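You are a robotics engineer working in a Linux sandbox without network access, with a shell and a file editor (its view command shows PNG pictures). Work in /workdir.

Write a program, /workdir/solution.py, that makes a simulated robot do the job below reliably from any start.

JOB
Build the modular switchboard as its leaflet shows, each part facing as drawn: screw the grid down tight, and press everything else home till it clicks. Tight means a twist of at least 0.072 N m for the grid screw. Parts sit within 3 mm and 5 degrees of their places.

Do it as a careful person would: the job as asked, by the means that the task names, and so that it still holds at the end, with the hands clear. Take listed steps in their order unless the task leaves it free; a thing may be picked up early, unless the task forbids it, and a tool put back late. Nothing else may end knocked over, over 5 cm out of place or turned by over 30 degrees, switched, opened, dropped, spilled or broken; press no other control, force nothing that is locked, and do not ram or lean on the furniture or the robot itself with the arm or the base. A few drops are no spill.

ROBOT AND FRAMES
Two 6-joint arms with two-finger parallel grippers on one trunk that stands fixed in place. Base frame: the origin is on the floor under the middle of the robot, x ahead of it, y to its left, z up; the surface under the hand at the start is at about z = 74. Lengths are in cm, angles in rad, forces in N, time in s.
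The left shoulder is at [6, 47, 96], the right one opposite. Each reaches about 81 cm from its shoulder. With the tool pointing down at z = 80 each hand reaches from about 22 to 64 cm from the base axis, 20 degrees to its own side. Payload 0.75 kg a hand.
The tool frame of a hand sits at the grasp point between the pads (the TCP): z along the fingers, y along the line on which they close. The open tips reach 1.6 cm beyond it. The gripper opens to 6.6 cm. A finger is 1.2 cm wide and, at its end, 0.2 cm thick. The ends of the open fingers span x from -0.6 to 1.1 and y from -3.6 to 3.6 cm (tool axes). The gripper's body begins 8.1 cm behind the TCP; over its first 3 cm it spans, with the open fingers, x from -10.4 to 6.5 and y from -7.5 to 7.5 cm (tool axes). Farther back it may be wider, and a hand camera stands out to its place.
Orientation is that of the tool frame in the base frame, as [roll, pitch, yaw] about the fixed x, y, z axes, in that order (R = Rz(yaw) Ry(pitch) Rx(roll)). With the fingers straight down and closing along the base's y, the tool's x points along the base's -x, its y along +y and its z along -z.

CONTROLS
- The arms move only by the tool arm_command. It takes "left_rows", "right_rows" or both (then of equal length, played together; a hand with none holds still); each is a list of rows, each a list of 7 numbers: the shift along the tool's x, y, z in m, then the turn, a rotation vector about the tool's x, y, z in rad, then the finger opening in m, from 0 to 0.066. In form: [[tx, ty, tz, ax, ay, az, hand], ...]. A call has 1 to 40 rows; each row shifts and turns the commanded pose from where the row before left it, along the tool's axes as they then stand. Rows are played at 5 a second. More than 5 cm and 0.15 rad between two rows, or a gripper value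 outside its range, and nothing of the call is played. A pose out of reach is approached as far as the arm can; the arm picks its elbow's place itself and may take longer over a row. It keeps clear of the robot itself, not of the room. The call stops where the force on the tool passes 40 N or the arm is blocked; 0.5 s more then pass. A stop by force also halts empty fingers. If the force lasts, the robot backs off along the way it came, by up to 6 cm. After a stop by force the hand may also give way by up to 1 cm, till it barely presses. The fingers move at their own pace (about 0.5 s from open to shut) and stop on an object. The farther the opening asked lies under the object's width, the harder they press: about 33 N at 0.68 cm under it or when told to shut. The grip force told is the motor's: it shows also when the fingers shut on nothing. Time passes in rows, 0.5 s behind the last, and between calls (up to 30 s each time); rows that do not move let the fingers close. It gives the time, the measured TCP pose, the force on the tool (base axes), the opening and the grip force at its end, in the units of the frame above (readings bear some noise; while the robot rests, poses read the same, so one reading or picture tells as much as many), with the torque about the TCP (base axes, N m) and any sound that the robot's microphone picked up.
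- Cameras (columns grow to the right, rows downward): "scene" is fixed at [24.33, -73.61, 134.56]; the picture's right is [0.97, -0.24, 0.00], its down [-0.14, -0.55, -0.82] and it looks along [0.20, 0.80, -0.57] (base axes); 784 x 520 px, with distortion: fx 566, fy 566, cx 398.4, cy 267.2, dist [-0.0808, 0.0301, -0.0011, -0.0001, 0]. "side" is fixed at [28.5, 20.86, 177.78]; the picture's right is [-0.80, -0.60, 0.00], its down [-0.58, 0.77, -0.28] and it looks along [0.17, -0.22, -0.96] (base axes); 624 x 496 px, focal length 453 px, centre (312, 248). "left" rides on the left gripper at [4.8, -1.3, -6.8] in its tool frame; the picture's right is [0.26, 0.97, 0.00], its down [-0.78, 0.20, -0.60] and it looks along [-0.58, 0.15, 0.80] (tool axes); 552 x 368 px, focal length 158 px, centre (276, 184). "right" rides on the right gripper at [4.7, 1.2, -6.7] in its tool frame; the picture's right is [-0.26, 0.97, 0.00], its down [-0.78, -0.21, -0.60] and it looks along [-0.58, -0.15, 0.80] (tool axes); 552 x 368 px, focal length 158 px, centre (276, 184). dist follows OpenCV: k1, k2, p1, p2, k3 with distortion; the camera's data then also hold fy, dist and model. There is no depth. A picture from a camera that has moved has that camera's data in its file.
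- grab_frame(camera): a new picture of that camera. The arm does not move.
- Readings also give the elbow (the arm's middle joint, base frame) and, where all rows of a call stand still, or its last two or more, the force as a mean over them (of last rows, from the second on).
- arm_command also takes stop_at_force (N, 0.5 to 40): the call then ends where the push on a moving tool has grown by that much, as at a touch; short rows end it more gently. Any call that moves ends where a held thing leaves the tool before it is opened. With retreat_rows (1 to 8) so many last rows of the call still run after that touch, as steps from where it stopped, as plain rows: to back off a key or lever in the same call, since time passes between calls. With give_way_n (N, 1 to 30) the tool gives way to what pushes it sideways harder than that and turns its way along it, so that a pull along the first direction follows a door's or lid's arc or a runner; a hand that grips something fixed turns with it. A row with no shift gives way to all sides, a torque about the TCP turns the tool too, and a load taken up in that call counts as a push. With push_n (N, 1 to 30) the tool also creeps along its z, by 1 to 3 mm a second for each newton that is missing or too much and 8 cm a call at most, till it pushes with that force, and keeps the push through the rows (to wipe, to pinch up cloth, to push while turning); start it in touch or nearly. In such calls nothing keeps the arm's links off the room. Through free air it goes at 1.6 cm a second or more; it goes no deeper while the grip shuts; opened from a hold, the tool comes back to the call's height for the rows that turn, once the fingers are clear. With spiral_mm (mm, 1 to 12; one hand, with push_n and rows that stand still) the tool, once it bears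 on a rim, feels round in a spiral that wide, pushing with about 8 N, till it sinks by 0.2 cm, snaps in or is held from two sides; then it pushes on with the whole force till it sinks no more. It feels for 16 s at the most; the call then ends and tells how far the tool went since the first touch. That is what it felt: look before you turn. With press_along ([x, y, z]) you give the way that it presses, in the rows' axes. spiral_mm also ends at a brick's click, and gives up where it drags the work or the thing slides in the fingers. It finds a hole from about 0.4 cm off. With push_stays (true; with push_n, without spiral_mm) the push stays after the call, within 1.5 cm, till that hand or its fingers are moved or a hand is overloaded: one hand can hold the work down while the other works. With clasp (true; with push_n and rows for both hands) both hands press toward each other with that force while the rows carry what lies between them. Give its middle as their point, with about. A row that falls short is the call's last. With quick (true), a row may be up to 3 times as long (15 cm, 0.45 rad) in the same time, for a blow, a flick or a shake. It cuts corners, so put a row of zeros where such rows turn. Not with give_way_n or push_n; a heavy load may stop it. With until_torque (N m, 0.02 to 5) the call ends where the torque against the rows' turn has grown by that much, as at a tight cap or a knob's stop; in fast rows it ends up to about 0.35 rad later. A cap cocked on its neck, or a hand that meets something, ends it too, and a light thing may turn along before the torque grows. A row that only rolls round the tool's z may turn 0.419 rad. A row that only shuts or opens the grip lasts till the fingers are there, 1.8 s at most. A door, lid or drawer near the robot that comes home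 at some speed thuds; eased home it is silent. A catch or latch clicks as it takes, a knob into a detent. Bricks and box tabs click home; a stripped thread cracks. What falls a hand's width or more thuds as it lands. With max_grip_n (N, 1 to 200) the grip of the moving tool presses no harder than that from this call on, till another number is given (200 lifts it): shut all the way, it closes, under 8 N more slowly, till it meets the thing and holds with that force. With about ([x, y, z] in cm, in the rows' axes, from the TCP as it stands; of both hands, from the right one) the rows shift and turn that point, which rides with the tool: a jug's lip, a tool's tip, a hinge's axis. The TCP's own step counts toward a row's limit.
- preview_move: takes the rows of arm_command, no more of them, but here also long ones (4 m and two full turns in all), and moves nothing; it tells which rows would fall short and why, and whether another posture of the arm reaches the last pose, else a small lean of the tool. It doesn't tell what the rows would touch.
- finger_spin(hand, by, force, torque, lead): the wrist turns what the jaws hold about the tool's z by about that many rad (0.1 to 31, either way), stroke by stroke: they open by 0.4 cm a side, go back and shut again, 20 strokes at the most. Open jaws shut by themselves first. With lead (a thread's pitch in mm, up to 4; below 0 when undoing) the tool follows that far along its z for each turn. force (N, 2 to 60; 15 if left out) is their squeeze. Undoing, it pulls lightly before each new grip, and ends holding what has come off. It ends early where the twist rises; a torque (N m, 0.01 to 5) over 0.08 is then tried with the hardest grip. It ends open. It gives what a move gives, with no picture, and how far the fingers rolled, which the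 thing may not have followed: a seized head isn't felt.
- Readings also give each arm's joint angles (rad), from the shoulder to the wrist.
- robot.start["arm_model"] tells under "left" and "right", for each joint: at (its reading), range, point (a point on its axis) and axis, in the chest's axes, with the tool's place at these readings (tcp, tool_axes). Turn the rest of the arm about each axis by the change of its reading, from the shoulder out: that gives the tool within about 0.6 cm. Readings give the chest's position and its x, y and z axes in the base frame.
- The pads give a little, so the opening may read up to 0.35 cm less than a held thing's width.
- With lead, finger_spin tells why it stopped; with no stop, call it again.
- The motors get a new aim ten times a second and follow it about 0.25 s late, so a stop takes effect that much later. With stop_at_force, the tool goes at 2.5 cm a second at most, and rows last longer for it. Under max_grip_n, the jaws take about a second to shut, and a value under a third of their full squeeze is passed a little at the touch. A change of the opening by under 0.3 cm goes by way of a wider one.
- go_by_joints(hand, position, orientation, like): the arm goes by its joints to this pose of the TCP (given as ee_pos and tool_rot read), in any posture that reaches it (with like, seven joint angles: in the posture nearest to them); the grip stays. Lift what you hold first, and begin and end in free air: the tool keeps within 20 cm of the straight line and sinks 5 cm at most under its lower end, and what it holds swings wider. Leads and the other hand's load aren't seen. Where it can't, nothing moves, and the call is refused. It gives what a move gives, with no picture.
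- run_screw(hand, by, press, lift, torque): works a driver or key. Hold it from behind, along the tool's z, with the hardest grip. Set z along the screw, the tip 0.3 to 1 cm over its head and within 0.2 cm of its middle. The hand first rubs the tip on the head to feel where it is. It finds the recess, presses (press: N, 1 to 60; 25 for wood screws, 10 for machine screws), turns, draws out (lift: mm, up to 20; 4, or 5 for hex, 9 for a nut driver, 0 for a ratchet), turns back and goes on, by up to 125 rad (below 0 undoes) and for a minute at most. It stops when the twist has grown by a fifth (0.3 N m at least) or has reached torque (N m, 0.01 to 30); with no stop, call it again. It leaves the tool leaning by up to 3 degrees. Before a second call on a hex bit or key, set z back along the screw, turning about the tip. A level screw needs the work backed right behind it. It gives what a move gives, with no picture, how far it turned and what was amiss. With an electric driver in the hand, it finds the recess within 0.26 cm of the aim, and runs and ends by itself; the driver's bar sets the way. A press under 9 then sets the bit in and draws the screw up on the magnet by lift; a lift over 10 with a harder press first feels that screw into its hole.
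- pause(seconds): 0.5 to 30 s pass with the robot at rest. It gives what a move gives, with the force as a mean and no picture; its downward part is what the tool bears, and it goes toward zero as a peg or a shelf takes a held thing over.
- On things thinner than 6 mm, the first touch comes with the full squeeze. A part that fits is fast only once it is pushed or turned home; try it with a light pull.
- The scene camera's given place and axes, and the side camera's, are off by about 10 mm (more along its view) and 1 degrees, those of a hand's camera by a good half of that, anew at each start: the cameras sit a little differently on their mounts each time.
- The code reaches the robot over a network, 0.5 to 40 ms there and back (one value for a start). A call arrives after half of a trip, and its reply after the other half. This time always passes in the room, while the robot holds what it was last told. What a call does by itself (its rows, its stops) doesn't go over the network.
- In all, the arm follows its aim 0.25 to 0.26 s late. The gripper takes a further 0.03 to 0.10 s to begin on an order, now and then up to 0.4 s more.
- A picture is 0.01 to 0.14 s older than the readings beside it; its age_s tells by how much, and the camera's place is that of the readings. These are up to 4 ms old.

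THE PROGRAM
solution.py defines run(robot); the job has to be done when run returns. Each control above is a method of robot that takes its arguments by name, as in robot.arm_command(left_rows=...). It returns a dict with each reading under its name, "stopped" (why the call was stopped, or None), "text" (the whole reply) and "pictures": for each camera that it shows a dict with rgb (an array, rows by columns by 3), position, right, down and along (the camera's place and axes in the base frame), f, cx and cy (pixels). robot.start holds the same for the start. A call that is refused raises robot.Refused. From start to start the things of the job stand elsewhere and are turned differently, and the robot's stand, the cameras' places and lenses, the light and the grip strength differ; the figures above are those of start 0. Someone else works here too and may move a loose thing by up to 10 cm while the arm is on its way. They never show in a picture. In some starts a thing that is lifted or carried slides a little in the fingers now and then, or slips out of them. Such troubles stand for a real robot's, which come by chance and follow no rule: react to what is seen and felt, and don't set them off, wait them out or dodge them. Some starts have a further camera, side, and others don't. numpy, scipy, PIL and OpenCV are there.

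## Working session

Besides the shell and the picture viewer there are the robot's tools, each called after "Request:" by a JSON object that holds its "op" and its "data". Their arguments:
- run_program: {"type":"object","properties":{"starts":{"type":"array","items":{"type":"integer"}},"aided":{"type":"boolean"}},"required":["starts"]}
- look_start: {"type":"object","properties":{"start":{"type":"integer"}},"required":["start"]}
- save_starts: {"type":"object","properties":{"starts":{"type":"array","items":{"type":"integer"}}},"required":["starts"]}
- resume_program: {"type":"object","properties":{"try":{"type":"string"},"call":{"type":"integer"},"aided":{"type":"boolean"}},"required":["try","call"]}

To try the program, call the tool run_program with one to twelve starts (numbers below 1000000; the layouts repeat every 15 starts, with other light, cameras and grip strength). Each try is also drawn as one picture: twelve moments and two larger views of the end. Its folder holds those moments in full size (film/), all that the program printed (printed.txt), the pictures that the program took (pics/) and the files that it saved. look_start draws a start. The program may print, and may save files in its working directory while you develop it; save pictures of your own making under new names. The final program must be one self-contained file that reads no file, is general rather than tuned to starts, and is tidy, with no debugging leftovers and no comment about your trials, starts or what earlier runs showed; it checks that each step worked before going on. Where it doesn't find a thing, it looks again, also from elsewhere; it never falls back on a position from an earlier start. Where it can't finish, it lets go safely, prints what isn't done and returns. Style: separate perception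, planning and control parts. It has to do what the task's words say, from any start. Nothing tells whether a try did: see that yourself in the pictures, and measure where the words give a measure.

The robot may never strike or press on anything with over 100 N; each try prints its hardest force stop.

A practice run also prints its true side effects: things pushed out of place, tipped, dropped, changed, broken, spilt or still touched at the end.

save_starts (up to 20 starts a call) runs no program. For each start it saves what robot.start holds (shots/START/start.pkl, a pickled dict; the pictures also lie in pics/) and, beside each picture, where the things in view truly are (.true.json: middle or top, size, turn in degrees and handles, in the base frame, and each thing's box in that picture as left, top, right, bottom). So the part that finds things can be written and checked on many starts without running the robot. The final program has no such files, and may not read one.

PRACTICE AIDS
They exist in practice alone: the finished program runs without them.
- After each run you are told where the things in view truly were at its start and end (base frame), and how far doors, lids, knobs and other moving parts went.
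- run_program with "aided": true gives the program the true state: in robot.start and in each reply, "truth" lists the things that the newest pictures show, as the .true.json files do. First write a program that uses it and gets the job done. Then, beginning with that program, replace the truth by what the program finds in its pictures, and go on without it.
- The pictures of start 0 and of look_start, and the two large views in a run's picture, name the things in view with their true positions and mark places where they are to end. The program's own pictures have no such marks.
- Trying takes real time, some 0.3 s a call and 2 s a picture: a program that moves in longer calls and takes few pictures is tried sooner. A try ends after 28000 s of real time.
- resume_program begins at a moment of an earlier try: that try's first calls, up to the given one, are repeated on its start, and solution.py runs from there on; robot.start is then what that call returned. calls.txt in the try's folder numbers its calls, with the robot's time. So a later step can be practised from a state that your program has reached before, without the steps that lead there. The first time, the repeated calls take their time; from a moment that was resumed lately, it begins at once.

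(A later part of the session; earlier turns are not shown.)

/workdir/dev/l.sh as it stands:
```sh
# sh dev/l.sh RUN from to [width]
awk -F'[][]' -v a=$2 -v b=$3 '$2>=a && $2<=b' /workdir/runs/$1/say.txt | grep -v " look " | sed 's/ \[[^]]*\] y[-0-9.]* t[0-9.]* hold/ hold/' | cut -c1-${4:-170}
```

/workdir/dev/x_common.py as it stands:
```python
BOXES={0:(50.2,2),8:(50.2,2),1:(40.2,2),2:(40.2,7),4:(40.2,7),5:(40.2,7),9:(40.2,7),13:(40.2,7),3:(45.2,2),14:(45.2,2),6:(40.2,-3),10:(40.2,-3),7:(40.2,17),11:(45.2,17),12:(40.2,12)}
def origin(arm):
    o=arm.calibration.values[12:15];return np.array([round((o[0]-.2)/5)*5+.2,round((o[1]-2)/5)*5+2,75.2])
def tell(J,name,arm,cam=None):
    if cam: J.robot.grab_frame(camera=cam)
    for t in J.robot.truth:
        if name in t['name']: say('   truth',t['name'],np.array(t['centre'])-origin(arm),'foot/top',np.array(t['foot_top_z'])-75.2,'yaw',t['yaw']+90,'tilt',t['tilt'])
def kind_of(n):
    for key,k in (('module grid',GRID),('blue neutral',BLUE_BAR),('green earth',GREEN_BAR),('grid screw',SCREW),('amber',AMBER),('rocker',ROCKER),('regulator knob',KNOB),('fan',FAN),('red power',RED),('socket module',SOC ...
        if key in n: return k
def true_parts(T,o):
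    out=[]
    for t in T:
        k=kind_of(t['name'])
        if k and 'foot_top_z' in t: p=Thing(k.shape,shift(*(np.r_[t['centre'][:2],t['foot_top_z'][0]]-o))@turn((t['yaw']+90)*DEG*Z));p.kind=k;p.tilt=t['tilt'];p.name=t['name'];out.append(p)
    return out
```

```bash
cd /workdir && sh dev/l.sh 067_start75 1427 1700 190 | grep -v -E "confirm|identify" | head -70
```

```text
[1427] offset [(18, 25), (18, 32), (17, 36), (25, 49), (28, 53), (17, 52)] <0 2 -1|-0.5 -0.1 -0.2>
[1427] SEAT 13 fit the white rocker switch call 1426 t 2160.2
[1427] PLAN white rocker switch [ 4.73 -21.71 -0.03] y86.1 t0.3 right 13.64 [-10.6 -8. 0. ] y90.0 t0.0 tool [ 4.94 -21.74 4.13] y-4.0 t6.2 [-10.38 -8. 4.16] y-0.0 t6.0
[1437] at <-3 1 -13|0.1 -0.1 0.2> [3.5 1.2 2.2]
[1440] held 72 74 <6 -0 5|0.0 -0.2 0.3> w 4.39
[1447] set down <6 2 7|0.1 -0.0 0.2> [-1.5 -1.7 4. ]
[1449] PLAN white rocker switch [-10.6 -8. 0. ] y90.0 t0.0 left 8.48 True tool [-11.1 -8. 4.07] y-0.0 t42.0 [3.37 -0.62 6.62] y-90.3 t42.0
[1459] at <1 9 -10|0.1 0.1 -0.0> [ 3.8 -11.6 -3.9]
[1462] held 67 67 <-8 -1 -7|0.1 -0.8 -0.4> w 4.39
[1465] align 4.2 0.25 <-14 24 -21|5.1 0.2 -0.1> box 329 350 hold 64 68 <26 -2 -10|0.5 5.0 0.1> 0.04
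[1467] align 4.2 0.59 <11 59 -30|10.4 -0.4 0.1> box 310 334 hold 82 92 <45 3 -26|-0.2 10.1 0.2> 0.22
[1471] align 4.2 0.19 <10 19 12|-0.0 -0.1 0.1> box 300 320 hold 77 93 <9 1 -15|0.2 0.1 0.1> 0.21
[1473] align 2.62 0.44 <2 -6 176|-0.0 -0.2 -0.5> box 283 311 hold 75 94 <-2 -0 2|0.1 -0.1 -0.0> 0.21
[1475] align 2.62 0.05 <0 -4 -2|-0.3 0.2 0.4> box 304 342 hold 85 94 <-2 -0 3|-0.1 -0.1 0.0> 0.21
[1480] align 2.62 0.09 <-2 8 -7|0.3 0.2 0.2> box 308 341 hold 87 94 <6 0 -8|0.2 0.3 0.1> 0.22
[1485] lower 1.87 <22 -7 215|-0.3 -0.5 0.2> [-1.5 0.4 2. ]
[1486] lower 2.62 <-19 14 218|0.5 0.4 -0.0> [4. -3.3 -3.7]
[1487] align 2.62 0.18 <-17 18 -47|0.4 0.4 0.0> box 282 323 hold 73 94 <-1 0 0|-0.0 -0.1 0.0> 0.21
[1492] align 2.62 0.12 <-8 12 -21|0.4 0.0 -0.1> box 298 330 hold 85 95 <3 -0 -4|0.1 0.1 0.0> 0.22
[1497] align 2.62 0.02 <-2 -0 1|0.0 0.2 -0.1> box 304 342 hold 85 97 <2 -0 -3|0.0 0.0 -0.0> 0.21
[1498] lower 1.87 <6 11 182|0.0 -0.1 0.1> [0.5 0.5 2. ]
[1499] lower 1.5 <12 -8 183|-0.3 -0.1 0.2> [-10.3 6.1 3.8]
[1500] swung <-2 -0 2|-0.0 -0.0 0.0>
[1501] lower 0.1 <14 -54 185|-1.6 0.4 0.5> [-11. 9.5 13.3]
[1502] lower 1.5 <0 -10 184|-0.4 0.1 0.2> [9.6 -4.9 -2.1]
[1503] lower 0.1 <17 -54 186|-1.6 0.2 0.4> [-11.1 8.7 12.4]
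[1504] lower 1.5 <3 -13 184|-0.5 -0.0 0.0> [9. -5.8 -2. ]
[1505] lower 0.1 <19 -51 185|-1.7 0.2 0.4> [-8.3 7.8 12. ]
[1506] lower 1.5 <7 -21 184|-0.6 -0.0 0.3> [8.9 -5.5 -1.2]
[1507] lower 2.62 <-10 -7 242|0.0 0.5 0.2> [9.3 -7. -4.1]
[1508] turned -0.72 0.16 [3.51 -0.39 9.02] y-90.0 t64.0 [3.52 -1.2 5.06] y-1.0 t0.2
[1508] FAILURE the white rocker switch has shifted in the fingers
[1516] set down <12 -24 33|-0.2 -0.5 -0.4> [-0.4 -0.7 8. ]
[1518] PLAN white rocker switch [13.4 -36.5 0. ] y-60.0 t0.0 right 14.49 [-10.6 -8. 0. ] y90.0 t0.0 tool [13.59 -36.39 4.16] y30.0 t6.0 [-10.82 -8. 4.16] y180.0 t6.0
[1528] at <-6 -0 -13|0.0 -0.1 0.1> [9.1 1.5 -2.9]
[1531] held 73 74 <6 0 -3|-0.2 -0.2 0.0> w 4.39
[1538] set down <-1 -4 0|-0.1 0.0 -0.1> [-1.2 -2.4 4.9]
[1540] PLAN white rocker switch [-10.6 -8. 0. ] y90.0 t0.0 left 8.48 True tool [-11.1 -8. 4.07] y-0.0 t42.0 [3.37 -0.62 6.62] y-90.3 t42.0
[1551] at <2 -5 9|0.3 -0.1 -0.2> [1.4 -2.4 -4.1]
[1554] held 65 67 <-12 -2 -7|0.1 -0.2 -0.3> w 4.39
[1557] align 4.2 0.5 <-23 49 -59|6.5 0.0 -0.2> box 309 332 hold 59 68 <31 -0 -17|0.4 6.1 0.3> 0.35
[1560] turned -0.52 0.55 [3.44 -0.34 11.1 ] y-90.2 t58.7 [3.43 -1.19 6.67] y-0.7 t0.4
[1560] FAILURE the white rocker switch has shifted in the fingers
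[1568] set down <28 -0 22|-0.3 -0.4 0.3> [-4.2 1.3 6.3]
[1570] PLAN white rocker switch [-9.1 24.75 1.11] y180.0 t90.0 left 20.4 [-9.1 25. 0. ] y-60.0 t0.0 tool [-9.1 28.82 1.61] y90.0 t48.0 [-8.66 25.25 4.07] y-150.0 t42.0
[1578] at <-2 2 -6|0.2 0.2 0.0> [-0.3 0.6 -4.2]
[1581] held 48 66 <-0 -1 -2|0.4 0.1 -0.0> w 4.39
[1589] set down <7 -6 -12|-0.0 -0.1 -0.1> [8. -2.1 -3. ]
[1591] PLAN white rocker switch [-9.1 25. 0. ] y-60.0 t0.0 left 8.11 True tool [-8.66 25.25 4.07] y-150.0 t42.0 [3.37 -0.62 6.62] y-90.3 t42.0
[1599] at <-4 -2 4|0.2 0.2 0.0> [0.5 -0.4 -2.6]
[1602] held 57 68 <-1 2 2|-0.2 -0.6 0.2> w 4.39
[1605] align 4.2 0.3 <-14 30 -9|5.8 -0.4 -0.1> box 305 336 hold 63 68 <31 0 -12|0.2 5.7 0.4> 0.2
[1607] align 4.2 0.62 <12 61 -26|10.8 -0.3 0.2> box 301 324 hold 81 93 <44 3 -25|-0.2 10.5 0.1> 0.4
[1610] align 4.2 0.09 <8 3 11|-0.2 0.0 0.4> box 286 308 hold 77 93 <2 0 -4|-0.1 0.0 -0.0> 0.39
[1611] align 2.62 0.42 <7 2 169|-0.3 -0.1 0.3> box 285 306 hold 78 93 <1 0 -2|0.0 -0.0 -0.0> 0.39
[1613] turned -0.82 0.54 [3.46 -0.14 9.36] y-89.0 t66.7 [3.45 -1.22 5.06] y-0.9 t0.2
[1613] FAILURE the white rocker switch has shifted in the fingers
[1622] set down <21 0 23|-0.3 -0.3 0.3> [-6. 2. 9.]
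[1624] PLAN white rocker switch [-9.1 24.75 1.11] y180.0 t90.0 left 20.4 [-9.1 25. 0. ] y-60.0 t0.0 tool [-9.1 28.82 1.61] y90.0 t48.0 [-8.66 25.25 4.07] y-150.0 t42.0
[1627] lost white rocker switch [-9.1 24.75 1.11] y180.0 t90.0
[1627] FAILURE the white rocker switch is not where it was
[1646] found white rocker switch [-8.9 25.74 1.01] y179.3 t85.7 0.0
[1646] PLAN white rocker switch [-8.9 25.74 1.01] y179.3 t85.7 left 19.6 [-9.1 25. 0. ] y-60.0 t0.0 tool [-8.86 29.81 1.71] y88.8 t49.7 [-8.76 25.19 4.11] y-150.0 t36.0
[1654] at <-1 -6 -3|-0.0 0.1 -0.1> [-3.8 -0.5 2.5]
[1657] held 50 68 <4 3 -8|-0.7 0.9 0.4> w 4.45
[1665] set down <9 -4 -4|-0.0 -0.2 0.0> [-3.2 1.1 2.4]
[1670] PLAN white rocker switch [-9.15 24.83 -0. ] y-58.6 t0.3 left 8.14 True tool [-8.69 25.09 4.06] y-148.5 t42.3 [3.37 -0.62 6.62] y-90.3 t42.0
[1678] at <-0 -2 8|-0.1 0.1 0.1> [3. -0.6 0.1]
[1681] held 59 68 <-8 2 5|-0.2 -1.0 0.2> w 4.39
[1684] align 4.2 0.14 <-7 14 -22|1.4 -0.2 0.1> box 324 343 hold 64 67 <10 -0 -3|0.3 1.3 0.3> 0.07
```

```bash
cd /workdir && sh dev/l.sh 067_start88 1200 1270 190 | grep -v -E "confirm"; echo; sh dev/l.sh 067_start88 135 260 190 | grep -v -E "align"
```

```text
[1202] align 4.2 0.16 <15 0 -6|0.3 0.0 -0.2> box 383 416 hold 68 71 <-0 0 1|0.1 0.1 0.2> 0.05
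[1204] align 4.2 0.05 <5 -2 -1|-0.1 -0.3 -0.1> box 377 407 hold 66 71 <0 0 1|-0.1 0.1 0.1> 0.06
[1205] align 2.62 0.39 <4 -1 156|-0.1 -0.3 -0.0> box 375 407 hold 66 71 <-0 0 0|-0.0 0.0 -0.0> 0.06
[1210] align 2.62 0.15 <14 -1 4|-1.0 -0.3 0.5> box 380 414 hold 63 71 <-6 1 0|-0.1 -1.0 -0.1> 0.06
[1212] align 2.62 0.02 <-0 -1 -0|-0.6 -0.1 0.1> box 389 420 hold 66 71 <-3 -0 0|0.0 -0.6 -0.0> 0.07
[1213] lower 1.87 <9 -4 190|-0.2 -0.2 -0.1> [-4.4 6.7 -0.6]
[1214] lower 1.5 <0 -4 150|-0.3 -0.2 -0.0> [1. -1. 2.4]
[1215] lower 0.1 <6 2 20|-0.2 -0.2 -0.0> [1.6 0.3 2. ]
[1216] ! w 4.37 heard: snap
[1216] push <8 7 -5|0.2 0.1 -0.0> [-5.9 6.8 2.2]
[1219] offset [(34, 34), (33, 33), (26, 39), (33, 56), (43, 60), (38, 62)] <1 2 1|-0.7 0.2 0.1>
[1219] SEAT 12 fit the white rocker switch call 1218 t 1868.0
[1219] PLAN white rocker switch [-10.92 -16.42 -0.01] y79.0 t0.1 left 2.88 True tool [-10.94 -16.41 4.17] y-11.0 t18.0 [3.32 1.15 6.73] y-90.0 t18.0
[1231] at <-8 -10 8|-0.1 0.3 -0.3> [-1.9 8. 0.9]
[1234] held 72 72 <-10 -2 -0|0.3 -0.3 -0.2> w 4.37
[1237] align 4.2 0.08 <-7 -6 1|0.5 0.2 -0.2> box 350 376 hold 72 73 <-1 0 2|0.1 0.3 0.1> 0.01
[1238] align 2.62 0.4 <-7 -7 160|0.6 0.3 -0.2> box 353 378 hold 73 73 <-0 -0 1|0.1 0.1 -0.0> 0.02
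[1243] turned 0.38 0.51 [3.25 1.37 9.71] y-90.1 t19.1 [3.27 1.23 5.02] y0.0 t0.1
[1243] FAILURE the white rocker switch has shifted in the fingers
[1251] set down <7 -7 16|-0.1 -0.2 -0.2> [-4.9 3.3 6.2]
[1253] PLAN white rocker switch [10.4 8.5 0. ] y90.0 t0.0 left 0.63 True tool [10.06 8.5 4.13] y180.0 t0.0 [3.32 1.46 6.68] y90.0 t0.0
[1261] at <1 7 3|0.1 -0.0 -0.1> [-7.1 5.9 0.6]
[1264] held 62 71 <3 -0 3|0.2 -0.1 0.1> w 4.37
[1268] turned 0.51 0.6 [3.29 1.52 11.4 ] y90.1 t0.3 [3.27 1.21 6.67] y0.1 t0.0
[1268] LAST FAILURE the white rocker switch has shifted in the fingers
[1268] too many failures
[1268] END clock 1949.9 real 2741.57 cpu 254.37 MB 277

[135] found screwdriver [15.37 -9.69 0.56] y0.3 t86.7 0.0
[135] found module grid [-3.99 27.06 2.26] y-0.0 t0.1 1.12 33.76
[135] found cover plate [11.62 27.08 2.24] y-0.0 t0.0 1.03 0.0
[135] found cream blank [-7.83 -23.42 0.02] y94.0 t0.3 0.99 0.0
[135] found grey bell push [10.37 -12.83 0.02] y91.8 t0.2 0.96 0.0
[135] found green earth bar [16.88 -20.57 0.06] y-0.2 t0.3 0.96 0.0
[135] found white rocker switch [ 7.49 -21.33 0.05] y-90.6 t0.1 0.93 5.15
[135] found socket [ 7.98 -27.55 0.05] y0.0 t0.1 0.91 0.0
[135] found red power switch [-10.71 -35.87 0.01] y-90.6 t0.2 0.87 0.0
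[135] found white rocker switch [-3.21 -17.73 0.04] y-174.6 t0.1 0.84 20.61
[135] found white rocker switch [-11.91 -10.1 -0. ] y137.2 t0.1 0.84 52.82
[135] found amber indicator [-1.63 -26.94 0.02] y158.1 t0.1 0.81 0.0
[135] found blue neutral bar [11.92 -20.53 0.13] y-0.2 t0.3 0.79 0.0
[135] found white rocker switch [-10.92 -16.42 -0.01] y79.0 t0.1 0.77 24.51
[135] found grid screw [-2.41 -32.24 0.02] y-0.1 t0.0 0.88 0.0
[135] found regulator knob [-4.11 -36.36 -0. ] y2.4 t0.1 0.75 0.0
[141] found fan regulator [ 9.77 -35.26 -0.01] y-11.6 t0.3 0.82 0.0
[156] found grid screw [15.62 -28.76 0.48] y-0.0 t0.1 0.79 0.0
[156] SEAT 1 fit the blue neutral bar call 155 t 235.1
[156] PLAN blue neutral bar [11.92 -20.53 0.13] y-0.2 t0.3 right 12.75 True tool [11.91 -22.77 2.09] y89.7 t18.3 [3. -2.23 2.74] y90.0 t18.0
[159] confirm blue neutral bar 1.02 <2 4 1|0.0 0.1 0.3> 0.0
[162] confirm blue neutral bar 1.0 <-0 -6 -1|-0.2 0.1 -0.1> 0.0
[164] at <-1 2 -2|0.1 0.2 0.1> [-6.8 -3.2 1.2]
[167] held 80 91 <-1 3 2|-0.0 0.6 -0.0> w 1.81
[168] ! w 0.0 stopped in row 1 (right hand): the held thing left the tool
[168] FAILURE the arm was stopped on its way
[189] identify blue neutral bar [12.07 -20.81 0.14] y0.0 t0.1 [(1.02, '[12.06 -20.84 0.12] y-0.1 t0.2'), (1.02, '[12.07 -20.84 0.1 ] y180.0 t0.2')]
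[189] found blue neutral bar [12.06 -20.84 0.12] y-0.1 t0.2 0.0
[189] PLAN blue neutral bar [12.06 -20.84 0.12] y-0.1 t0.2 right 14.5 True tool [12.06 -23.06 2.11] y89.9 t17.8 [3. -2.23 2.74] y90.0 t18.0
[192] confirm blue neutral bar 1.03 <-2 -1 1|0.1 0.1 0.1> 0.0
[195] confirm blue neutral bar 0.96 <-4 12 4|0.2 0.1 0.1> 0.0
[199] at <29 18 33|0.4 -0.6 0.1> [-1.8 -1.2 2.6]
[199] lost blue neutral bar [12. -20.74 0.17] y0.2 t0.3
[199] FAILURE something keeps the hand from the blue neutral bar
[218] identify blue neutral bar [12.07 -20.84 0.16] y-0.0 t0.1 [(0.97, '[12.07 -20.83 0.11] y0.3 t0.2'), (0.96, '[12.08 -20.82 0.06] y0.3 t0.3')]
[218] found blue neutral bar [12.07 -20.83 0.11] y0.3 t0.2 0.0
[218] PLAN blue neutral bar [12.07 -20.83 0.11] y0.3 t0.2 right 15.84 [ 1.4 -35. 0. ] y180.0 t0.0 tool [12.07 -21.17 2.04] y-89.7 t0.2 [ 1.4 -34.66 1.93] y90.0 t0.0
[221] confirm blue neutral bar 0.0
[221] lost blue neutral bar [12.07 -20.83 0.11] y0.3 t0.2
[221] FAILURE the blue neutral bar is not where it was
[240] identify blue neutral bar [13.8 -18.36 0.09] y1.6 t0.2 [(0.91, '[13.83 -18.38 0.09] y1.8 t0.4'), (0.87, '[13.84 -18.38 0.06] y-178.4 t0.3')]
[240] found blue neutral bar [13.83 -18.38 0.09] y1.8 t0.4 0.0
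[240] PLAN blue neutral bar [13.83 -18.38 0.09] y1.8 t0.4 right 13.03 True tool [13.89 -20.73 2.05] y92.0 t24.2 [3. -2.35 2.73] y90.0 t24.0
[243] confirm blue neutral bar 0.99 <-7 2 0|0.0 0.1 -0.1> 0.0
[247] confirm blue neutral bar 0.98 <2 -1 1|0.0 0.1 0.2> 0.0
[249] at <-7 5 -1|0.0 -0.0 -0.1> [-7.3 -3.4 1.5]
[252] held 81 85 <4 1 3|-0.1 0.1 0.2> w 1.66
```

```bash
cd /workdir && cat dev/show.py | head -40; ls runs/067_start75 runs/067_start75/pics | head -40; sed -n 1,80p dev/S.py
```

```text
from dev.S import *
import dev.S as S;S._SAY[0]=''
ims=[];sc=1.0
for a in sys.argv[1:]:
    if ':' not in a: sc=float(a);continue
    run,c=a.split(':');done=set();names=[l.split()[-1] for l in open(f'/workdir/runs/{run}/calls.txt')];LG=readlog(run,False);cs=[next(j for j in range(i,len(LG)) if LG[j][0]=='grab_frame') for i in map(int,c.split(','))];got={}
    for i,t,J,p,x in snaps(run,None,cs):
        if i in done: continue
        done.add(i);L=J.arm.load
        if t=='confirm':
            m,s=examine([p],x.kind,x.pose,[J.box,*J.parts(x)]);im=overlay(p,[s or x],[J.box,*J.parts(x)],sc);txt=f'{m:.2f} col {colour_miss([p],s or x,[]):.2f}'
        elif t=='hold':
            f=locate_held(p,L.shape,J.arm.holds)[0];im=overlay(p,[Thing(L.shape,p.tool@f.pose)],[],sc);txt=f'{f.found}/{f.sought}'
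        else:
            try: q,_=J.sight_box(x)
            except Failure: q=p
            H=[Thing(L.shape,q.tool@L.pose)] if L else [];im=overlay(q,[J.box,*J.built]+H,[],sc);txt=f'{J.fit.found}/{J.fit.sought}' if J.fit else ''
        got[i]=label(im,f'{run} {i} {t} {txt}')
    LG=readlog(run)
    ims+=[got[i] if i in got else label(cv2.resize(list(LG[i][2]['pictures'].values())[0]['rgb'],None,fx=sc,fy=sc),i) for i in cs]
sheet(ims,min(len(ims),int(1660//ims[0].shape[1])))
runs/067_start75:
calls.txt
film
film.png
id1646.pkl
id288.pkl
id321.pkl
id339.pkl
log.pkl
pics
printed.txt
say.txt
snaps.pkl
solution.py
state0.pkl
state1.pkl
state10.pkl
state11.pkl
state12.pkl
state13.pkl
state14.pkl
state15.pkl
state16.pkl
state17.pkl
state18.pkl
state19.pkl
state2.pkl
state20.pkl
state3.pkl
state4.pkl
state5.pkl
state6.pkl
state7.pkl
state8.pkl
state9.pkl

runs/067_start75/pics:
000_left.json
000_left.png
000_right.json
import sys,pickle,json,glob,time,linecache
sys.path.insert(0,'/workdir')
from dev.build import build
from dev.mont import mont
_src=build();open('/tmp/built.py','w').write(_src)
exec(compile(_src,'/tmp/built.py','exec'))
class Lazy(dict):
    def __getitem__(s,k):
        v=dict.__getitem__(s,k)
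        return cv2.imdecode(v,1) if k=='rgb' and v.ndim<3 else v
def readlog(run,_=None):
    f=open(glob.glob(f'/workdir/runs/{run}*/log.pkl')[0] if '_' not in run else f'/workdir/runs/{run}/log.pkl','rb');out=[]
    while True:
        try: n,kw,r=pickle.load(f)
        except EOFError: return out
        if n!='start' and isinstance(r,dict):
            if r.get('pictures'): r['pictures']={k:Lazy(v) for k,v in r['pictures'].items()}
        out.append((n,kw,r))
def overlay(pic,things,others=(),sc=2,fingers=False):
    im=cv2.resize(np.clip(pic.rgb,0,255).astype(np.uint8),None,fx=sc,fy=sc,interpolation=cv2.INTER_CUBIC)
    if fingers: cv2.drawContours(im,cv2.findContours(cv2.resize(pic.fingers.astype(np.uint8),None,fx=sc,fy=sc),cv2.RETR_LIST,1)[0],-1,(255,0,255),1)
    for t in things:
        for u in pic.project(edge_points(pic,t,[o for o in (*things,*others) if o is not t],4)[0]): cv2.circle(im,tuple(np.round(((u+.5)*sc-.5)*16).astype(int)),14,(0,255,255),-1,cv2.LINE_AA,4)
    return im
def P4(p,R):
    T=np.eye(4);T[:3,:3]=R;T[:3,3]=p;return T
exec(open('/workdir/dev/x_common.py').read())
class Stub:
    def __init__(s,st): s.start=st
def replay(run,n=None,cal=None):
    """pictures of a run with the calibration applied; each has .other (tool of the other arm), .truth, .call"""
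    LG=readlog(run);cal=cal or (f'/workdir/runs/{run}/cal.pkl' if n is None else None)
    st=LG[0][2] if n is None else pickle.load(open(f'/workdir/shots/{n}/start.pkl','rb'));A={s:Arm(Stub(st),s,[]) for s in('left','right')};out=[]
    for a,c in zip(A.values(),pickle.load(open(cal or f'/workdir/dev/cal{n}.pkl','rb'))):
        c['linkage']=a.linkage;a.calibration.__dict__.update(c)
    for i,(name,kw,r) in enumerate(LG):
        if isinstance(r,str): continue
        if name!='grab_frame':
            for a in A.values(): a.read(r)
        elif kw['camera'] in A:
            a=A[kw['camera']];a.robot.grab_frame=lambda camera:r
            p=a.picture();p.side=a.side;p.call=i;p.raw=r['pictures'][a.side]['rgb'];p.truth=r.get('truth');p.origin=origin(a);p.other=A['left' if a.side=='right' else 'right'].tool;out.append(p)
    return out
def fitdims(make,dims,groups,reaches=(3,2,2),sig=.15):
    """groups: list of [pictures,pose,cov,others]"""
    from scipy.optimize import least_squares
    keys=list(dims);x0=np.array([dims[k] for k in keys],float);x=x0.copy()
    for reach in reaches:
        O=[];sh=make(**dict(zip(keys,x)))
        for gi,g in enumerate(groups):
            for p in g[0]:
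                t=Thing(sh,g[1]);pts,nr=edge_points(p,t,g[3],3)
                if not len(pts): continue
                px,st=nearest_edges(p,p.project(pts),nr,reach);eye=apply(inverse(g[1]),p.eye)
                E=sh.outline(eye);loc=apply(inverse(g[1]),pts);d=E[:,1]-E[:,0]
                fr=np.clip(((loc[:,None]-E[:,0])*d).sum(-1)/(d*d).sum(-1),0,1);idx=length(loc[:,None]-E[:,0]-fr[...,None]*d).argmin(1)
                m=st>6;O.append((gi,p,eye,idx[m],fr[np.arange(len(idx)),idx][m,None],px[m],nr[m]))
        def res(v):
            sh=make(**dict(zip(keys,v[:len(keys)])));st=v[len(keys):].reshape(-1,6);o=[(v[:len(keys)]-x0)/sig*.3]
            for gi,p,eye,idx,fr,px,nr in O:
                E=sh.outline(eye);o.append(((p.project(apply(nudged(groups[gi][1],st[gi]),E[idx,0]*(1-fr)+E[idx,1]*fr))-px)*nr).sum(1))
            return np.concatenate(o+[s/np.sqrt(np.diag(g[2])) for s,g in zip(st,groups)])
        s=least_squares(res,np.r_[x,np.zeros(6*len(groups))],loss='cauchy',f_scale=.4,max_nfev=8);x=s.x[:len(keys)]
        for g,st in zip(groups,s.x[len(keys):].reshape(-1,6)): g[1]=nudged(g[1],st)
    print({k:round(float(v),2) for k,v in zip(keys,x)},np.median(abs(s.fun)).round(2))
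    return make(**dict(zip(keys,x)))
def zoom(pic,things,centre,half=45,sc=4,others=(),gamma=1):
    u=pic.project(np.array(centre,float));M=np.array([[sc,0,(half-u[0])*sc],[0,sc,(half-u[1])*sc]])
    im=cv2.warpAffine(getattr(pic,'raw',None) if hasattr(pic,'raw') else np.clip(pic.rgb,0,255).astype(np.uint8),M,(int(2*half*sc),int(2*half*sc)),flags=cv2.INTER_CUBIC)
    if gamma!=1: im=(255*(im/255.)**gamma).astype(np.uint8)
    for t in things:
        for v in pic.project(edge_points(pic,t,[o for o in (*things,*others) if o is not t],3)[0]): cv2.circle(im,tuple(np.round((M@[*v,1])*16).astype(int)),14,(0,255,255),-1,cv2.LINE_AA,4)
    return im
def set5(ks=range(6)):
    out=[]
    for d in pickle.load(open('/workdir/dev/set5.pkl','rb')):
        if d['k'] in ks:
            raw=cv2.imdecode(d['png'],1);p=Picture(dict(rgb=raw,f=157.9,cx=276,cy=184),None,d['w'],d['mount'],d['camera']);p.raw=raw;p.k=d['k'];p.truth=d['truth'];p.origin=d['origin'];out.append(p)
    return out
def all_true(n):
```

```bash
cd /workdir && python3 -m dev.show 1.5 067_start75:1601,1604,1606,1609
```

```text
(no output)
```

View /workdir/v/a.png

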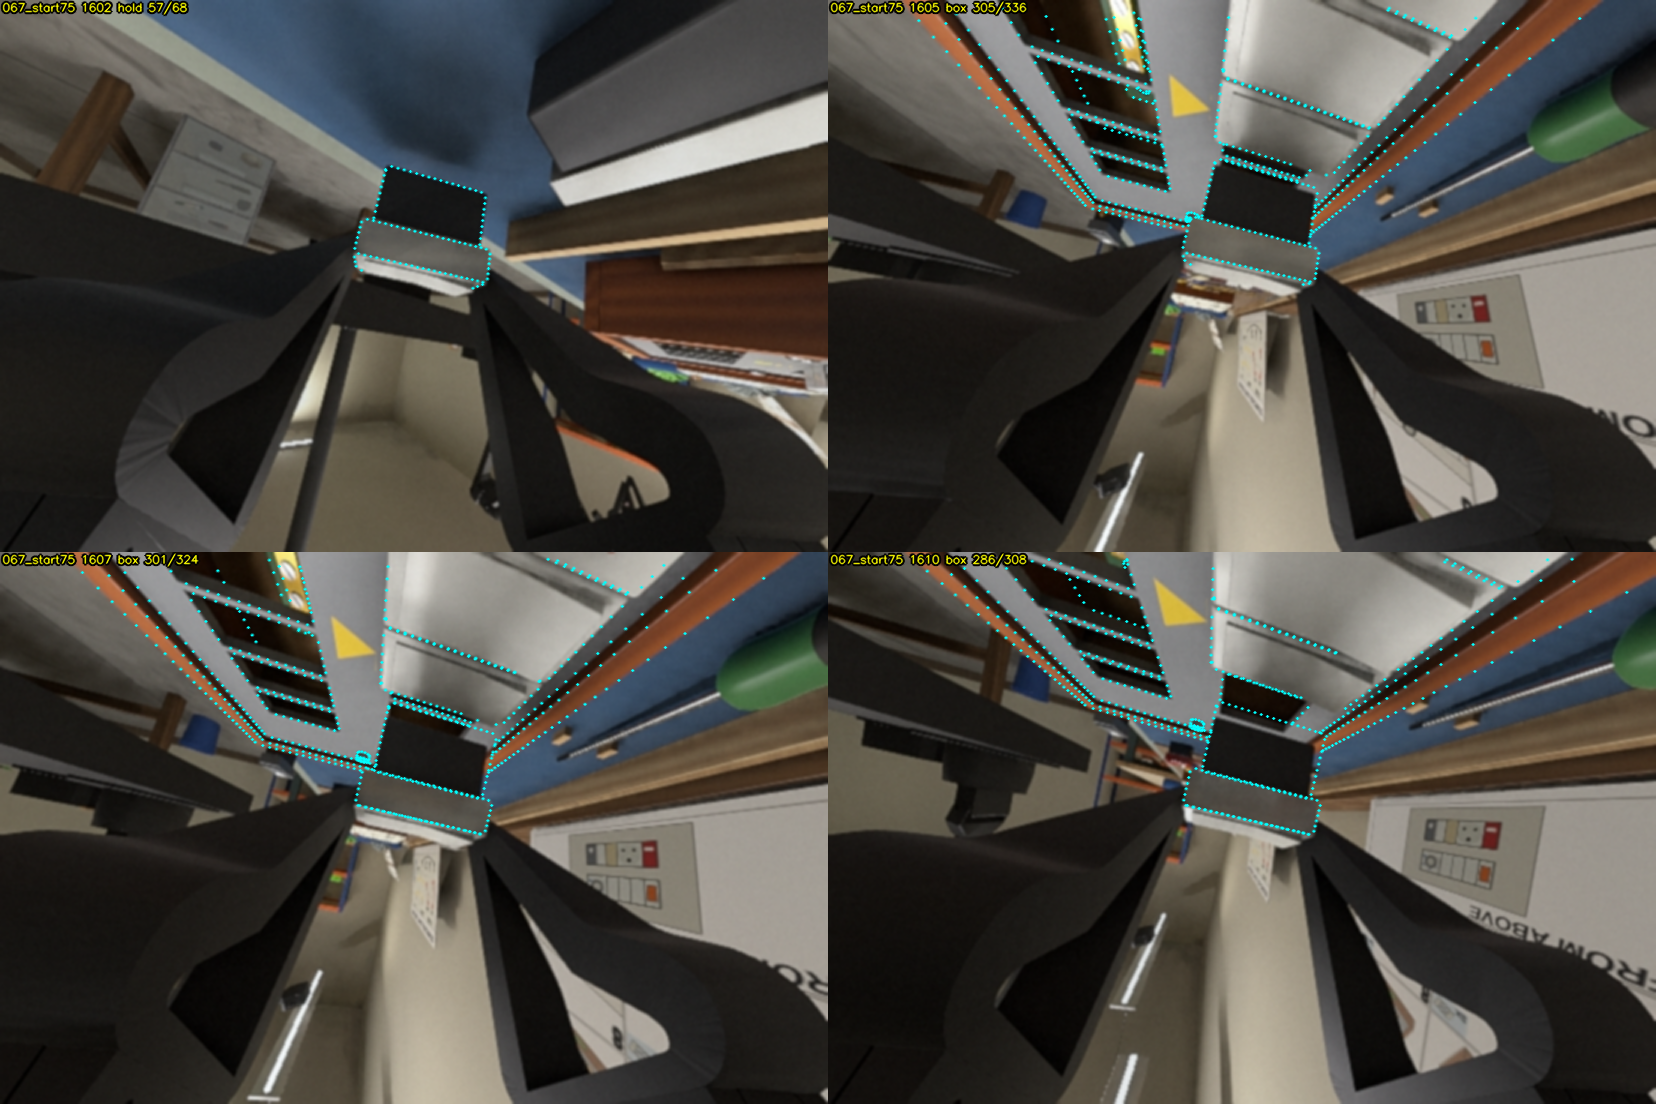

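```bash
cd /workdir && sed -n 1,420p src/c_perception.py
```

```text
# ======================================================================================
# Perception
# ======================================================================================

TONES = np.array([[1 / 3] * 3, [1, 0, -1], [-0.5, 1, -0.5]]).T  # lightness, red over blue, green over both


class Picture:
    """One picture of a hand camera, with the arm's state and the camera's pose in the work frame."""

    def __init__(self, shot, joints, opening, mount, camera):
        self.rgb = cv2.GaussianBlur(np.asarray(shot["rgb"], np.float32), (0, 0), 0.7)
        self.focal = shot["f"]
        self.middle = np.array([shot["cx"], shot["cy"]]) - 0.5
        self.size = np.array(self.rgb.shape[1::-1])
        self.joints, self.opening, self.mount, self.camera = joints, opening, mount, camera
        fingers = np.zeros(self.rgb.shape[:2], np.uint8)
        for corners in self.project(apply(self.tool, finger_corners(opening))):
            for piece in np.concatenate([corners[:-1], corners[1:]], 1):
                cv2.fillConvexPoly(fingers, cv2.convexHull(np.round(piece).astype(np.int32)), 1)
        self.fingers = cv2.dilate(fingers, np.ones((9, 9), np.uint8)) > 0

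    @property
    def eye(self):
        return self.camera[:3, 3]

    @property
    def tool(self):
        return self.camera @ inverse(self.mount)

    def project(self, points):
        local = (points - self.eye) @ self.camera[:3, :3]
        return local[..., :2] / np.maximum(local[..., 2:], 0.02) * self.focal + self.middle

    def shows(self, points):
        """Whether the points lie in the picture, and off the fingers or between them."""
        pixels, tool = self.project(points), self.tool
        inside = np.clip(pixels, 4, self.size - 5)
        between = (abs((points - tool[:3, 3]) @ tool[:3, :3]) < [4, self.opening / 2 + 0.25, 3]).all(-1)
        return (inside == pixels).all(-1) & (between | ~self.fingers[inside[..., 1].astype(int), inside[..., 0].astype(int)])

    def colours(self, pixels):
        flat = pixels.reshape(-1, 2).astype(np.float32)
        padded = np.resize(flat, (len(flat) // 1024 + 1, 1024, 2))
        values = cv2.remap(self.rgb, padded, None, cv2.INTER_LINEAR, borderMode=cv2.BORDER_REPLICATE)
        return values.reshape(-1, 3)[:len(flat)].reshape(pixels.shape[:-1] + (3,))

    def tones(self, points):
        return np.log(self.colours(self.project(points)) + 8) @ TONES

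    def mat_tone(self):
        points = lattice(np.arange(MAT_X[0] + 0.7, MAT_X[1]), np.arange(MAT_Y[0] + 0.5, MAT_Y[1]), [0])
        points = points[self.shows(points)]
        points = points[~self.blocked(points, [Thing(BOX)], 0.3)]
        tones = self.tones(points[np.argsort(length(points - self.eye))])
        tones = tones[tones[:, 1] < -0.15][:300]
        return np.median(tones, 0) if len(tones) > 10 else np.array([4.4, -0.35, 0.01])

    def blocked(self, points, things, margin=-0.03):
        hidden = np.zeros(len(points), bool)
        rays = unit(points - self.eye)
        for thing in things:
            near = ~hidden & (length(np.cross(rays, thing.pose[:3, 3] - self.eye)) < thing.shape.radius + 0.5)
            if near.any():
                hidden[near] = thing.meets(self.eye, points[near], margin) < 0.999
        return hidden


@dataclass
class Fit:
    pose: np.ndarray
    information: np.ndarray
    sought: int
    found: int
    contrast: float  # like found, but faint edges such as wood grain count for little

    @property
    def share(self):
        return self.found / max(self.sought, 1)

    @property
    def score(self):
        return self.contrast / (self.sought + 3)


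def edge_points(picture, thing, others, spacing=6.0):
    """Points along the edges of the thing that the picture should show, and the edges' normals in it."""
    edges = apply(thing.pose, thing.shape.outline(apply(inverse(thing.pose), picture.eye)))
    along = edges[:, 1] - edges[:, 0]
    sight = edges.mean(1) - picture.eye
    counts = np.minimum(length(np.cross(along, sight)) / length(sight) ** 2 * picture.focal / spacing + 0.85, 60)
    index = np.repeat(np.arange(len(edges)), counts.astype(int))
    fractions = (np.arange(len(index)) - np.searchsorted(index, index) + 0.8) / (counts.astype(int)[index] + 0.6)
    points = edges[index, 0] + fractions[:, None] * along[index]
    pixels = picture.project(points)
    tangents = unit(picture.project(points + 1e-3 * along[index]) - pixels)
    keep = picture.shows(points) & (length(points - picture.eye) < 55)
    keep[keep] = ~picture.blocked(points[keep], [thing, *others])
    return points[keep], tangents[keep, ::-1] * [-1, 1]


def nearest_edges(picture, pixels, normals, reach):
    """Where the colour changes most within reach of the pixels, along the normals, and by how much."""
    steps = np.arange(-reach - 1.5, reach + 1.6, 0.5)
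    sideways = np.array([-2, -0.7, 0.7, 2])[:, None, None, None] * (normals[:, ::-1] * [-1, 1])[:, None]
    profile = picture.colours(pixels[:, None] + steps[:, None] * normals[:, None] + sideways).mean(0)
    change = length(profile[:, 2:] - profile[:, :-2])
    before, at, after, steps = change[:, :-2], change[:, 1:-1], change[:, 2:], steps[2:-2]
    score = ((at >= before) & (at > after)) * np.sqrt(at) * np.exp(-0.5 * (steps / (0.6 * reach)) ** 2)
    best = np.arange(len(pixels)), score.argmax(1)
    bend = np.minimum(before[best] - 2 * at[best] + after[best], -1e-6)
    offsets = steps[best[1]] + np.clip(0.25 * (before[best] - after[best]) / bend, -0.5, 0.5)
    return pixels + offsets[:, None] * normals, at[best] * (score[best] > 0)


def fit_edges(sights, pose, covariance, reaches, others=()):
    """Moves a pose, within its covariance, till the edges of the things that ride on it match the pictures.

    Each sight is a picture with these things, placed relative to the pose; the others may hide them.
    """
    guess, stiffness = pose, np.linalg.inv(covariance)
    for reach in reaches:
        local, planes, depths, strengths = [], [], [], []
        for picture, things in sights:
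            placed = [Thing(thing.shape, pose @ thing.pose) for thing in things]
            for thing in placed:
                points, normals = edge_points(picture, thing, [t for t in (*placed, *others) if t is not thing])
                pixels, strength = nearest_edges(picture, picture.project(points), normals, reach)
                view = inverse(picture.camera)[:3]
                planes.append(np.c_[normals * picture.focal, ((picture.middle - pixels) * normals).sum(1)] @ view)
                depths.append(np.tile(view[2], (len(points), 1)))
                local.append(apply(inverse(pose), points))
                strengths.append(strength)
        local, planes, depths, strengths = map(np.concatenate, (local, planes, depths, strengths))
        for scale in np.maximum(reach * 0.5 ** np.arange(5), 0.2 * reach + 0.2):
            points = apply(pose, local)
            depth = np.maximum((points * depths[:, :3]).sum(1) + depths[:, 3], 0.1)
            misses = ((points * planes[:, :3]).sum(1) + planes[:, 3]) / depth
            slopes = np.c_[planes[:, :3], np.cross(points - pose[:3, 3], planes[:, :3])] / depth[:, None]
            weights = np.minimum(strengths / 8, 1) ** 2 / (1 + (misses / scale) ** 2) ** 2 / max(1, scale) ** 2
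            information = slopes.T @ (slopes * weights[:, None])
            pull = slopes.T @ (weights * misses) + stiffness @ difference(pose, guess)
            pose = nudged(pose, -np.linalg.solve(information + stiffness, pull))
    contrast = strengths / (strengths + 10) @ np.exp(-0.5 * (misses / 0.8) ** 2)
    return Fit(pose, information, len(misses), int(((abs(misses) < 1) & (strengths > 3)).sum()), contrast)


class Calibration:
    """Where one arm's tool and camera truly are, learnt from pictures of its fingers and of the bench."""

    OFFSETS, SAG, ORIGIN, MOUNT = slice(0, 6), slice(6, 12), slice(12, 15), slice(15, 21)
    PRIOR = np.array([0.04, 0.02, 0.02, 0.05, 0.05, 0.05] + [0.01] * 6 + [30, 30, 0.5] + [0.7] * 3 + [0.012] * 3)
    SCATTER = spread(0.05, 0.05, 0.05, 0.003, 0.003, 0.003)

    def __init__(self, linkage, given_mount):
        self.linkage, self.given_mount = linkage, given_mount
        self.guess = np.zeros(len(self.PRIOR))
        self.guess[self.ORIGIN] = 45, 0, MAT_HEIGHT
        self.values, self.covariance = self.guess.copy(), spread(*self.PRIOR)
        self.stiffness = np.linalg.inv(self.covariance)
        self.views = []

    @property
    def mount(self):
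        return nudged(self.given_mount, self.values[self.MOUNT])

    @property
    def base(self):
        """The robot's base frame in the work frame."""
        return shift(*-self.values[self.ORIGIN])

    def error(self, q):
        return self.values[self.OFFSETS] + self.values[self.SAG] * self.linkage.weight_levers(q)

    def tool(self, q):
        return self.base @ self.linkage.pose(q + self.error(q))

    def joints(self, tools):
        """What the motors read when the tool is at these poses of the work frame."""
        true = self.linkage.joints(inverse(self.base) @ tools)
        return true - self.error(true - self.error(true))

    def camera(self, q):
        """The camera's pose, and its step for a unit change of each calibration value."""
        tool, motion = self.linkage.motion(q + self.error(q))
        camera = tool @ self.mount
        motion = lever(camera[:3, 3] - tool[:3, 3]) @ motion
        return self.base @ camera, np.hstack([motion, motion * self.linkage.weight_levers(q), -np.eye(6, 3),
                                              np.kron(np.eye(2), tool[:3, :3])])

    def learn_mount(self, mount, information):
        known = np.linalg.inv(np.linalg.inv(information + np.eye(6)) + spread(*[0.015] * 3, *[0.002] * 3))
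        block_of = self.MOUNT, self.MOUNT
        self.stiffness[block_of] = np.diag(self.PRIOR[self.MOUNT] ** -2) + known
        self.values[self.MOUNT] = self.guess[self.MOUNT] = difference(mount, self.given_mount)
        self.covariance = np.linalg.inv(self.stiffness)

    def learn_view(self, q, camera, information):
        self.views.append((q, camera, np.linalg.inv(np.linalg.inv(information + 1e-3 * np.eye(6)) + self.SCATTER)))
        if len(self.views) > 60:
            del self.views[20]
        for _ in range(4 if len(self.views) < 12 else 1):
            stiffness, pull = self.stiffness.copy(), self.stiffness @ (self.guess - self.values)
            for joints, seen, weight in self.views:
                expected, slopes = self.camera(joints)
                miss = difference(seen, expected)
                if len(self.views) > 8:
                    weight = weight / np.sqrt(1 + miss @ weight @ miss / 12)
                stiffness += slopes.T @ weight @ slopes
                pull += slopes.T @ weight @ miss
            self.covariance = np.linalg.inv(stiffness)
            self.values = self.values + self.covariance @ pull

    def revise(self, pictures, things):
        """Learns anew from all these pictures, each fitted with the knowledge of all. Tells how well they fit."""
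        fits = []
        for picture in pictures:
            picture.camera = self.camera(picture.joints)[0]
            fits.append(hunt_camera(picture, 4 * self.doubt(picture.joints), things))
            picture.camera = fits[-1].pose
        self.views = []
        for picture, fit in zip(pictures, fits):
            if fit.share > 0.75:
                self.learn_view(picture.joints, fit.pose, fit.information)
        return np.median([fit.share for fit in fits])

    def doubt(self, q):
        """The covariance of the camera's pose."""
        slopes = self.camera(q)[1]
        return slopes @ self.covariance @ slopes.T + 2 * self.SCATTER


def locate(pictures, thing, covariance, reaches, others=()):
    """Fits the pose of one thing to the pictures."""
    return fit_edges([(picture, [Thing(thing.shape)]) for picture in pictures], thing.pose, covariance, reaches, others)


def locate_camera(sights, covariance, reaches, others=()):
    """Fits the pose of the camera, the same in all the sights, to things whose places are known."""
    camera = sights[0][0].camera
    riding = [(picture, [Thing(t.shape, inverse(camera) @ t.pose) for t in things]) for picture, things in sights]
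    fit = fit_edges(riding, camera, covariance, reaches, others)
    return replace(fit, pose=camera @ inverse(fit.pose) @ camera)


def hunt_camera(picture, covariance, things, others=()):
    """Fits a camera whose pose is in wide doubt; each fit is tried again from where it would be one edge off."""
    expected = picture.camera
    blur = picture.focal * np.sqrt(np.trace(covariance[:3, :3]) / picture.eye[2] ** 2 + np.trace(covariance[3:, 3:]))
    reaches = [reach for reach in (14, 9, 6, 4) if reach < 3 * blur] + [3, 2]
    best = locate_camera([(picture, things)], covariance, reaches, others)
    at_box = lever(BOX_TOP * Z - picture.eye)[:3]
    steps = covariance @ at_box.T @ np.linalg.inv(at_box @ covariance @ at_box.T + spread(0.05, 0.05, 0.1))
    for _ in range(4 if blur > 4 or best.share < 0.85 else 0):
        fits = [best]
        for step in np.r_[steps.T, -steps.T] * np.tile([1, 1, 1.5], 2)[:, None]:
            picture.camera = nudged(best.pose, step)
            fits.append(locate_camera([(picture, things)], covariance, (6, 4, 3, 2), others))
        best = max(fits, key=lambda fit: fit.score + 0.01 * (fit is best))
        if best is fits[0]:
            break
    picture.camera = expected
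    return best


def place_camera(picture, covariance, things, others, load):
    """Fits the camera to near things, whose edges may lie close together or behind the load in the hand."""
    expected, best = picture.camera, None
    for x, y in ((0, 0), (0.25, 0), (-0.25, 0), (0, 0.25), (0, -0.25)):
        picture.camera = shift(x, y) @ expected
        for reaches, margin in (((6, 4, 3), 0.2), ((2, 2), 0.1)):
            held = [Thing(load.shape.grown(margin), picture.tool @ load.pose)] if load else []
            fit = locate_camera([(picture, things)], covariance, reaches, others + held)
            picture.camera = fit.pose
        if best is None or fit.share > best.share + 0.03:
            best = fit
        if best.share > 0.92:
            break
    return best


def find_mount(pictures):
    """The camera's pose in the tool frame, from pictures of the dark fingers before a light wall."""
    given = pictures[0].mount
    offsets = lattice(*[np.linspace(-1.8, 1.8, 25)] * 3)
    contrast, sights = 0, []
    for picture in pictures:
        picture.camera = given
        picture.fingers[:] = False
        fingers = Thing(Shape(finger_edges(picture.opening, picture.eye)))
        points, normals = edge_points(picture, fingers, [], 12)
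        cores = np.c_[0.3 + 0 * points[:, 0], np.sign(points[:, 1]) * (picture.opening / 2 + 0.55), 0 * points[:, 0]]
        normals *= np.sign(((picture.project(points) - picture.project(cores)) * normals).sum(1))[:, None]
        pixels = picture.project(points - offsets[:, None])
        for distance in (-5, -2, 2, 5):
            light = np.minimum(picture.colours(pixels + distance * normals).mean(-1), 130)
            contrast = contrast + np.sign(distance) * light.sum(1)
        sights.append((picture, [fingers]))
    for picture in pictures:
        picture.camera = shift(*offsets[np.argmax(contrast)]) @ given
    return locate_camera(sights, spread(*Calibration.PRIOR[Calibration.MOUNT]), (8, 4, 2))


def find_box(picture):
    """The camera's pose in the work frame, from a picture whose camera is roughly placed over the mat."""
    cell = 0.5
    axis = np.arange(-50, 50, cell)
    points = lattice(axis, axis, [BOX_TOP - 1]).reshape(len(axis), len(axis), 3)
    rgb = picture.colours(picture.project(points)) + 10
    wood = np.clip((rgb[..., 0] - rgb[..., 2]) / (rgb[..., 0] + rgb[..., 2]) - 0.1, -0.25, 0.25) * picture.shows(points)
    near = np.arange(-18, 18.1, cell)
    candidates = []
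    for yaw in np.arange(-16, 17, 4) * DEG:
        gap = (abs(apply(turn(-yaw * Z), lattice(near, near, [0]))[:, :2]) - [BOX_X, BOX_Y]).max(1)
        pattern = ((gap < 0.3) * 1.0 - 1.3 * ((gap > 0.3) & (gap < 4))).reshape(len(near), len(near))
        match = cv2.filter2D(wood, -1, pattern, borderType=cv2.BORDER_CONSTANT)
        x, y, _ = points.reshape(-1, 3)[match.argmax()]
        candidates.append((match.max(), turn(-yaw * Z) @ shift(-x, -y) @ picture.camera))
    fits = []
    for _, camera in sorted(candidates, key=lambda candidate: -candidate[0])[:4]:
        about_box = lever(camera[:3, 3] - BOX_TOP * Z)
        covariance = about_box @ spread(2, 2, 2, 0.07, 0.07, 0.07) @ about_box.T
        for scale in (0.95, 1.0, 1.05):
            picture.camera = shift(*camera[:3, 3] * (scale - 1)) @ camera
            picture.camera = locate_camera([(picture, [Thing(BOX)])], covariance, (8, 5, 3)).pose
            fits.append(locate_camera([(picture, [Thing(BOX), Thing(BENCH)])], covariance, (6, 3, 2)))
    picture.camera = max(fits, key=lambda fit: fit.contrast).pose
    return hunt_camera(picture, covariance, [Thing(BOX), Thing(BENCH)])


def colour_miss(pictures, part, others):
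    """How badly the colours of the part's patches match the pictures, from 0 to 1."""
    spots = np.array(part.kind.patches)
    points, normals = apply(part.pose, spots[:, :3]), spots[:, 3:6] @ part.pose[:3, :3].T
    upright = 1 - np.maximum(normals[:, 2:], 0)
    expected, tolerance = spots[:, 6:9] - upright * [0.9, 0, 0], spots[:, 9:] + upright * [0.3, 0.1, 0.02]
    misses, weights = np.zeros(len(spots)), np.zeros(len(spots))
    for picture in pictures:
        sight = picture.eye - points
        weight = picture.shows(points) * np.maximum((unit(sight) * normals).sum(1) - 0.3, 0) * (20 / length(sight)) ** 3
        weight *= ~picture.blocked(points + 0.05 * normals, [part, *others])
        errors = picture.tones(points) - picture.mat_tone - expected
        hand_shadow = np.interp(length(sight).mean(), [9, 18], [0.9, 0.1])
        errors[:, 0] -= np.clip(weight @ errors[:, 0] / (weight.sum() + 1e-9), -hand_shadow, 0.1)
        squares = ((errors / tolerance) ** 2).sum(1)
        misses, weights = misses + weight * squares / (squares + 4), weights + weight
    counts = np.minimum(weights, 0.5 * weights.max()) * (1 - 0.7 * upright[:, 0])
    return float(counts @ (misses / (weights + 1e-9)) / counts.sum()) if counts.any() else 1.0


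def rocker_evidence(pictures, part, others):
    """The log odds that a rocker's raised end, whose walls lie in shade, is where its pose has it."""
    evidence = 0.0
    for picture in pictures:
        side = np.sign(apply(inverse(part.pose), picture.eye)[1])
        xs = np.r_[np.linspace(1.0, 1.75, 6), -np.linspace(1.0, 1.75, 6)]
        wall, top = (apply(part.pose, lattice(xs, [side * y], [z])) for y, z in ((0.9, 3.65), (0.45, 3.77)))
        foot, head, along = picture.project(apply(part.pose, [(1.4, 0, 3.5), (1.4, 0, 3.8), (0, 0, 3.5)]))
        width = abs(np.linalg.det([head - foot, unit(along - foot)]))
        if width > 0.7 and picture.shows(wall).all() and not picture.blocked(wall, others, 0.1).any():
            shade = (picture.tones(top) - picture.tones(wall))[:, 0] @ np.sign(xs) / 6
            evidence += np.clip(50 * (width - 0.4) * shade, -12, 12)
    return evidence


def arrow_evidence(pictures, part, others):
    """The log odds that the grid's yellow arrow points the way that its pose has it."""
    evidence = 0.0
    points = apply(part.pose, lattice([-0.42, 0.42], [-0.42, 0.42], [0.5]))
    for picture in pictures:
        if picture.shows(points).all() and not picture.blocked(points, others).any():
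            evidence += np.clip(15 * picture.tones(points)[:, 1] @ [1, 1, -1, -1], -12, 12)
    return evidence


FACING_SIGNS = {ROCKER: rocker_evidence, GRID: arrow_evidence}
CELL = 0.125
WAYS = unit(np.concatenate([np.roll(lattice(*[np.tan(np.arange(-2, 3) * 18 * DEG)] * 2, [1]), i, 1) for i in range(3)]))
SURE, LIKELY = 0.7, 0.42  # the marks from which on a part counts as seen: anywhere, and where it was before


def edge_field(pictures, low, high, height, things):
    """How edges run on a level plane where the pictures agree: complex numbers at twice their normals' angle."""
    rows, columns = np.ceil(np.subtract(high, low) / CELL / 4).astype(int)
    coarse = lattice(low[0] + CELL * (4 * np.arange(rows) + 1.5), low[1] + CELL * (4 * np.arange(columns) + 1.5), [height])
    plane = np.array([[0, CELL, low[0]], [CELL, 0, low[1]], [0, 0, height], [0, 0, 1]])
    size = 4 * columns, 4 * rows
    total, weights = np.zeros(size[::-1], np.complex64), 0.02
    for picture in pictures:
        distance = length(coarse - picture.eye)
        weight = picture.shows(coarse) * (distance < 36) * (picture.eye[2] - height) / distance * (15 / distance) ** 2
        weight[weight > 0] *= ~picture.blocked(coarse[weight > 0], things)
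        if weight.max() > 0:
            lens = np.array([[picture.focal, 0, picture.middle[0]], [0, picture.focal, picture.middle[1]], Z])
            flat = cv2.warpPerspective(picture.rgb, lens @ inverse(picture.camera)[:3] @ plane, size,
                                       flags=cv2.WARP_INVERSE_MAP | cv2.INTER_LINEAR, borderMode=cv2.BORDER_REPLICATE)
            slopes = cv2.Scharr(flat, -1, 0, 1, scale=1 / 32) + 1j * cv2.Scharr(flat, -1, 1, 0, scale=1 / 32)
            squares = np.einsum("ijk,ijk->ij", slopes, slopes)
            weight = cv2.resize(np.maximum(weight, 0).reshape(rows, columns).astype(np.float32), size)
            total += squares * (weight / (abs(squares) + 60))
            weights += weight
    return total / weights


def top_outline(shape, pose):
    """The main edges of a shape as seen from above: their height, and points and directions as complex numbers."""
    eye = apply(inverse(pose), 6 * shape.radius * Z)
    points, ways = [], []
    for start, end in shape.outline(eye):
        way = pose[:3, :3] @ (end - start)
        count = int(length(way[:2]) / 0.05)
        points += [start + (i + 0.5) / count * (end - start) for i in range(count)]
        ways += [unit(way[:2])] * count
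    shown = ~shape.hides(eye, np.array(points))
    points, ways = apply(pose, points)[shown], np.array(ways)[shown]
    height = np.percentile(points[:, 2], 55, method="nearest")
    level = abs(points[:, 2] - height) < 0.3
    return round(height, 2), points[level, :2] @ [1, 1j], ways[level] @ [1, 1j]
```

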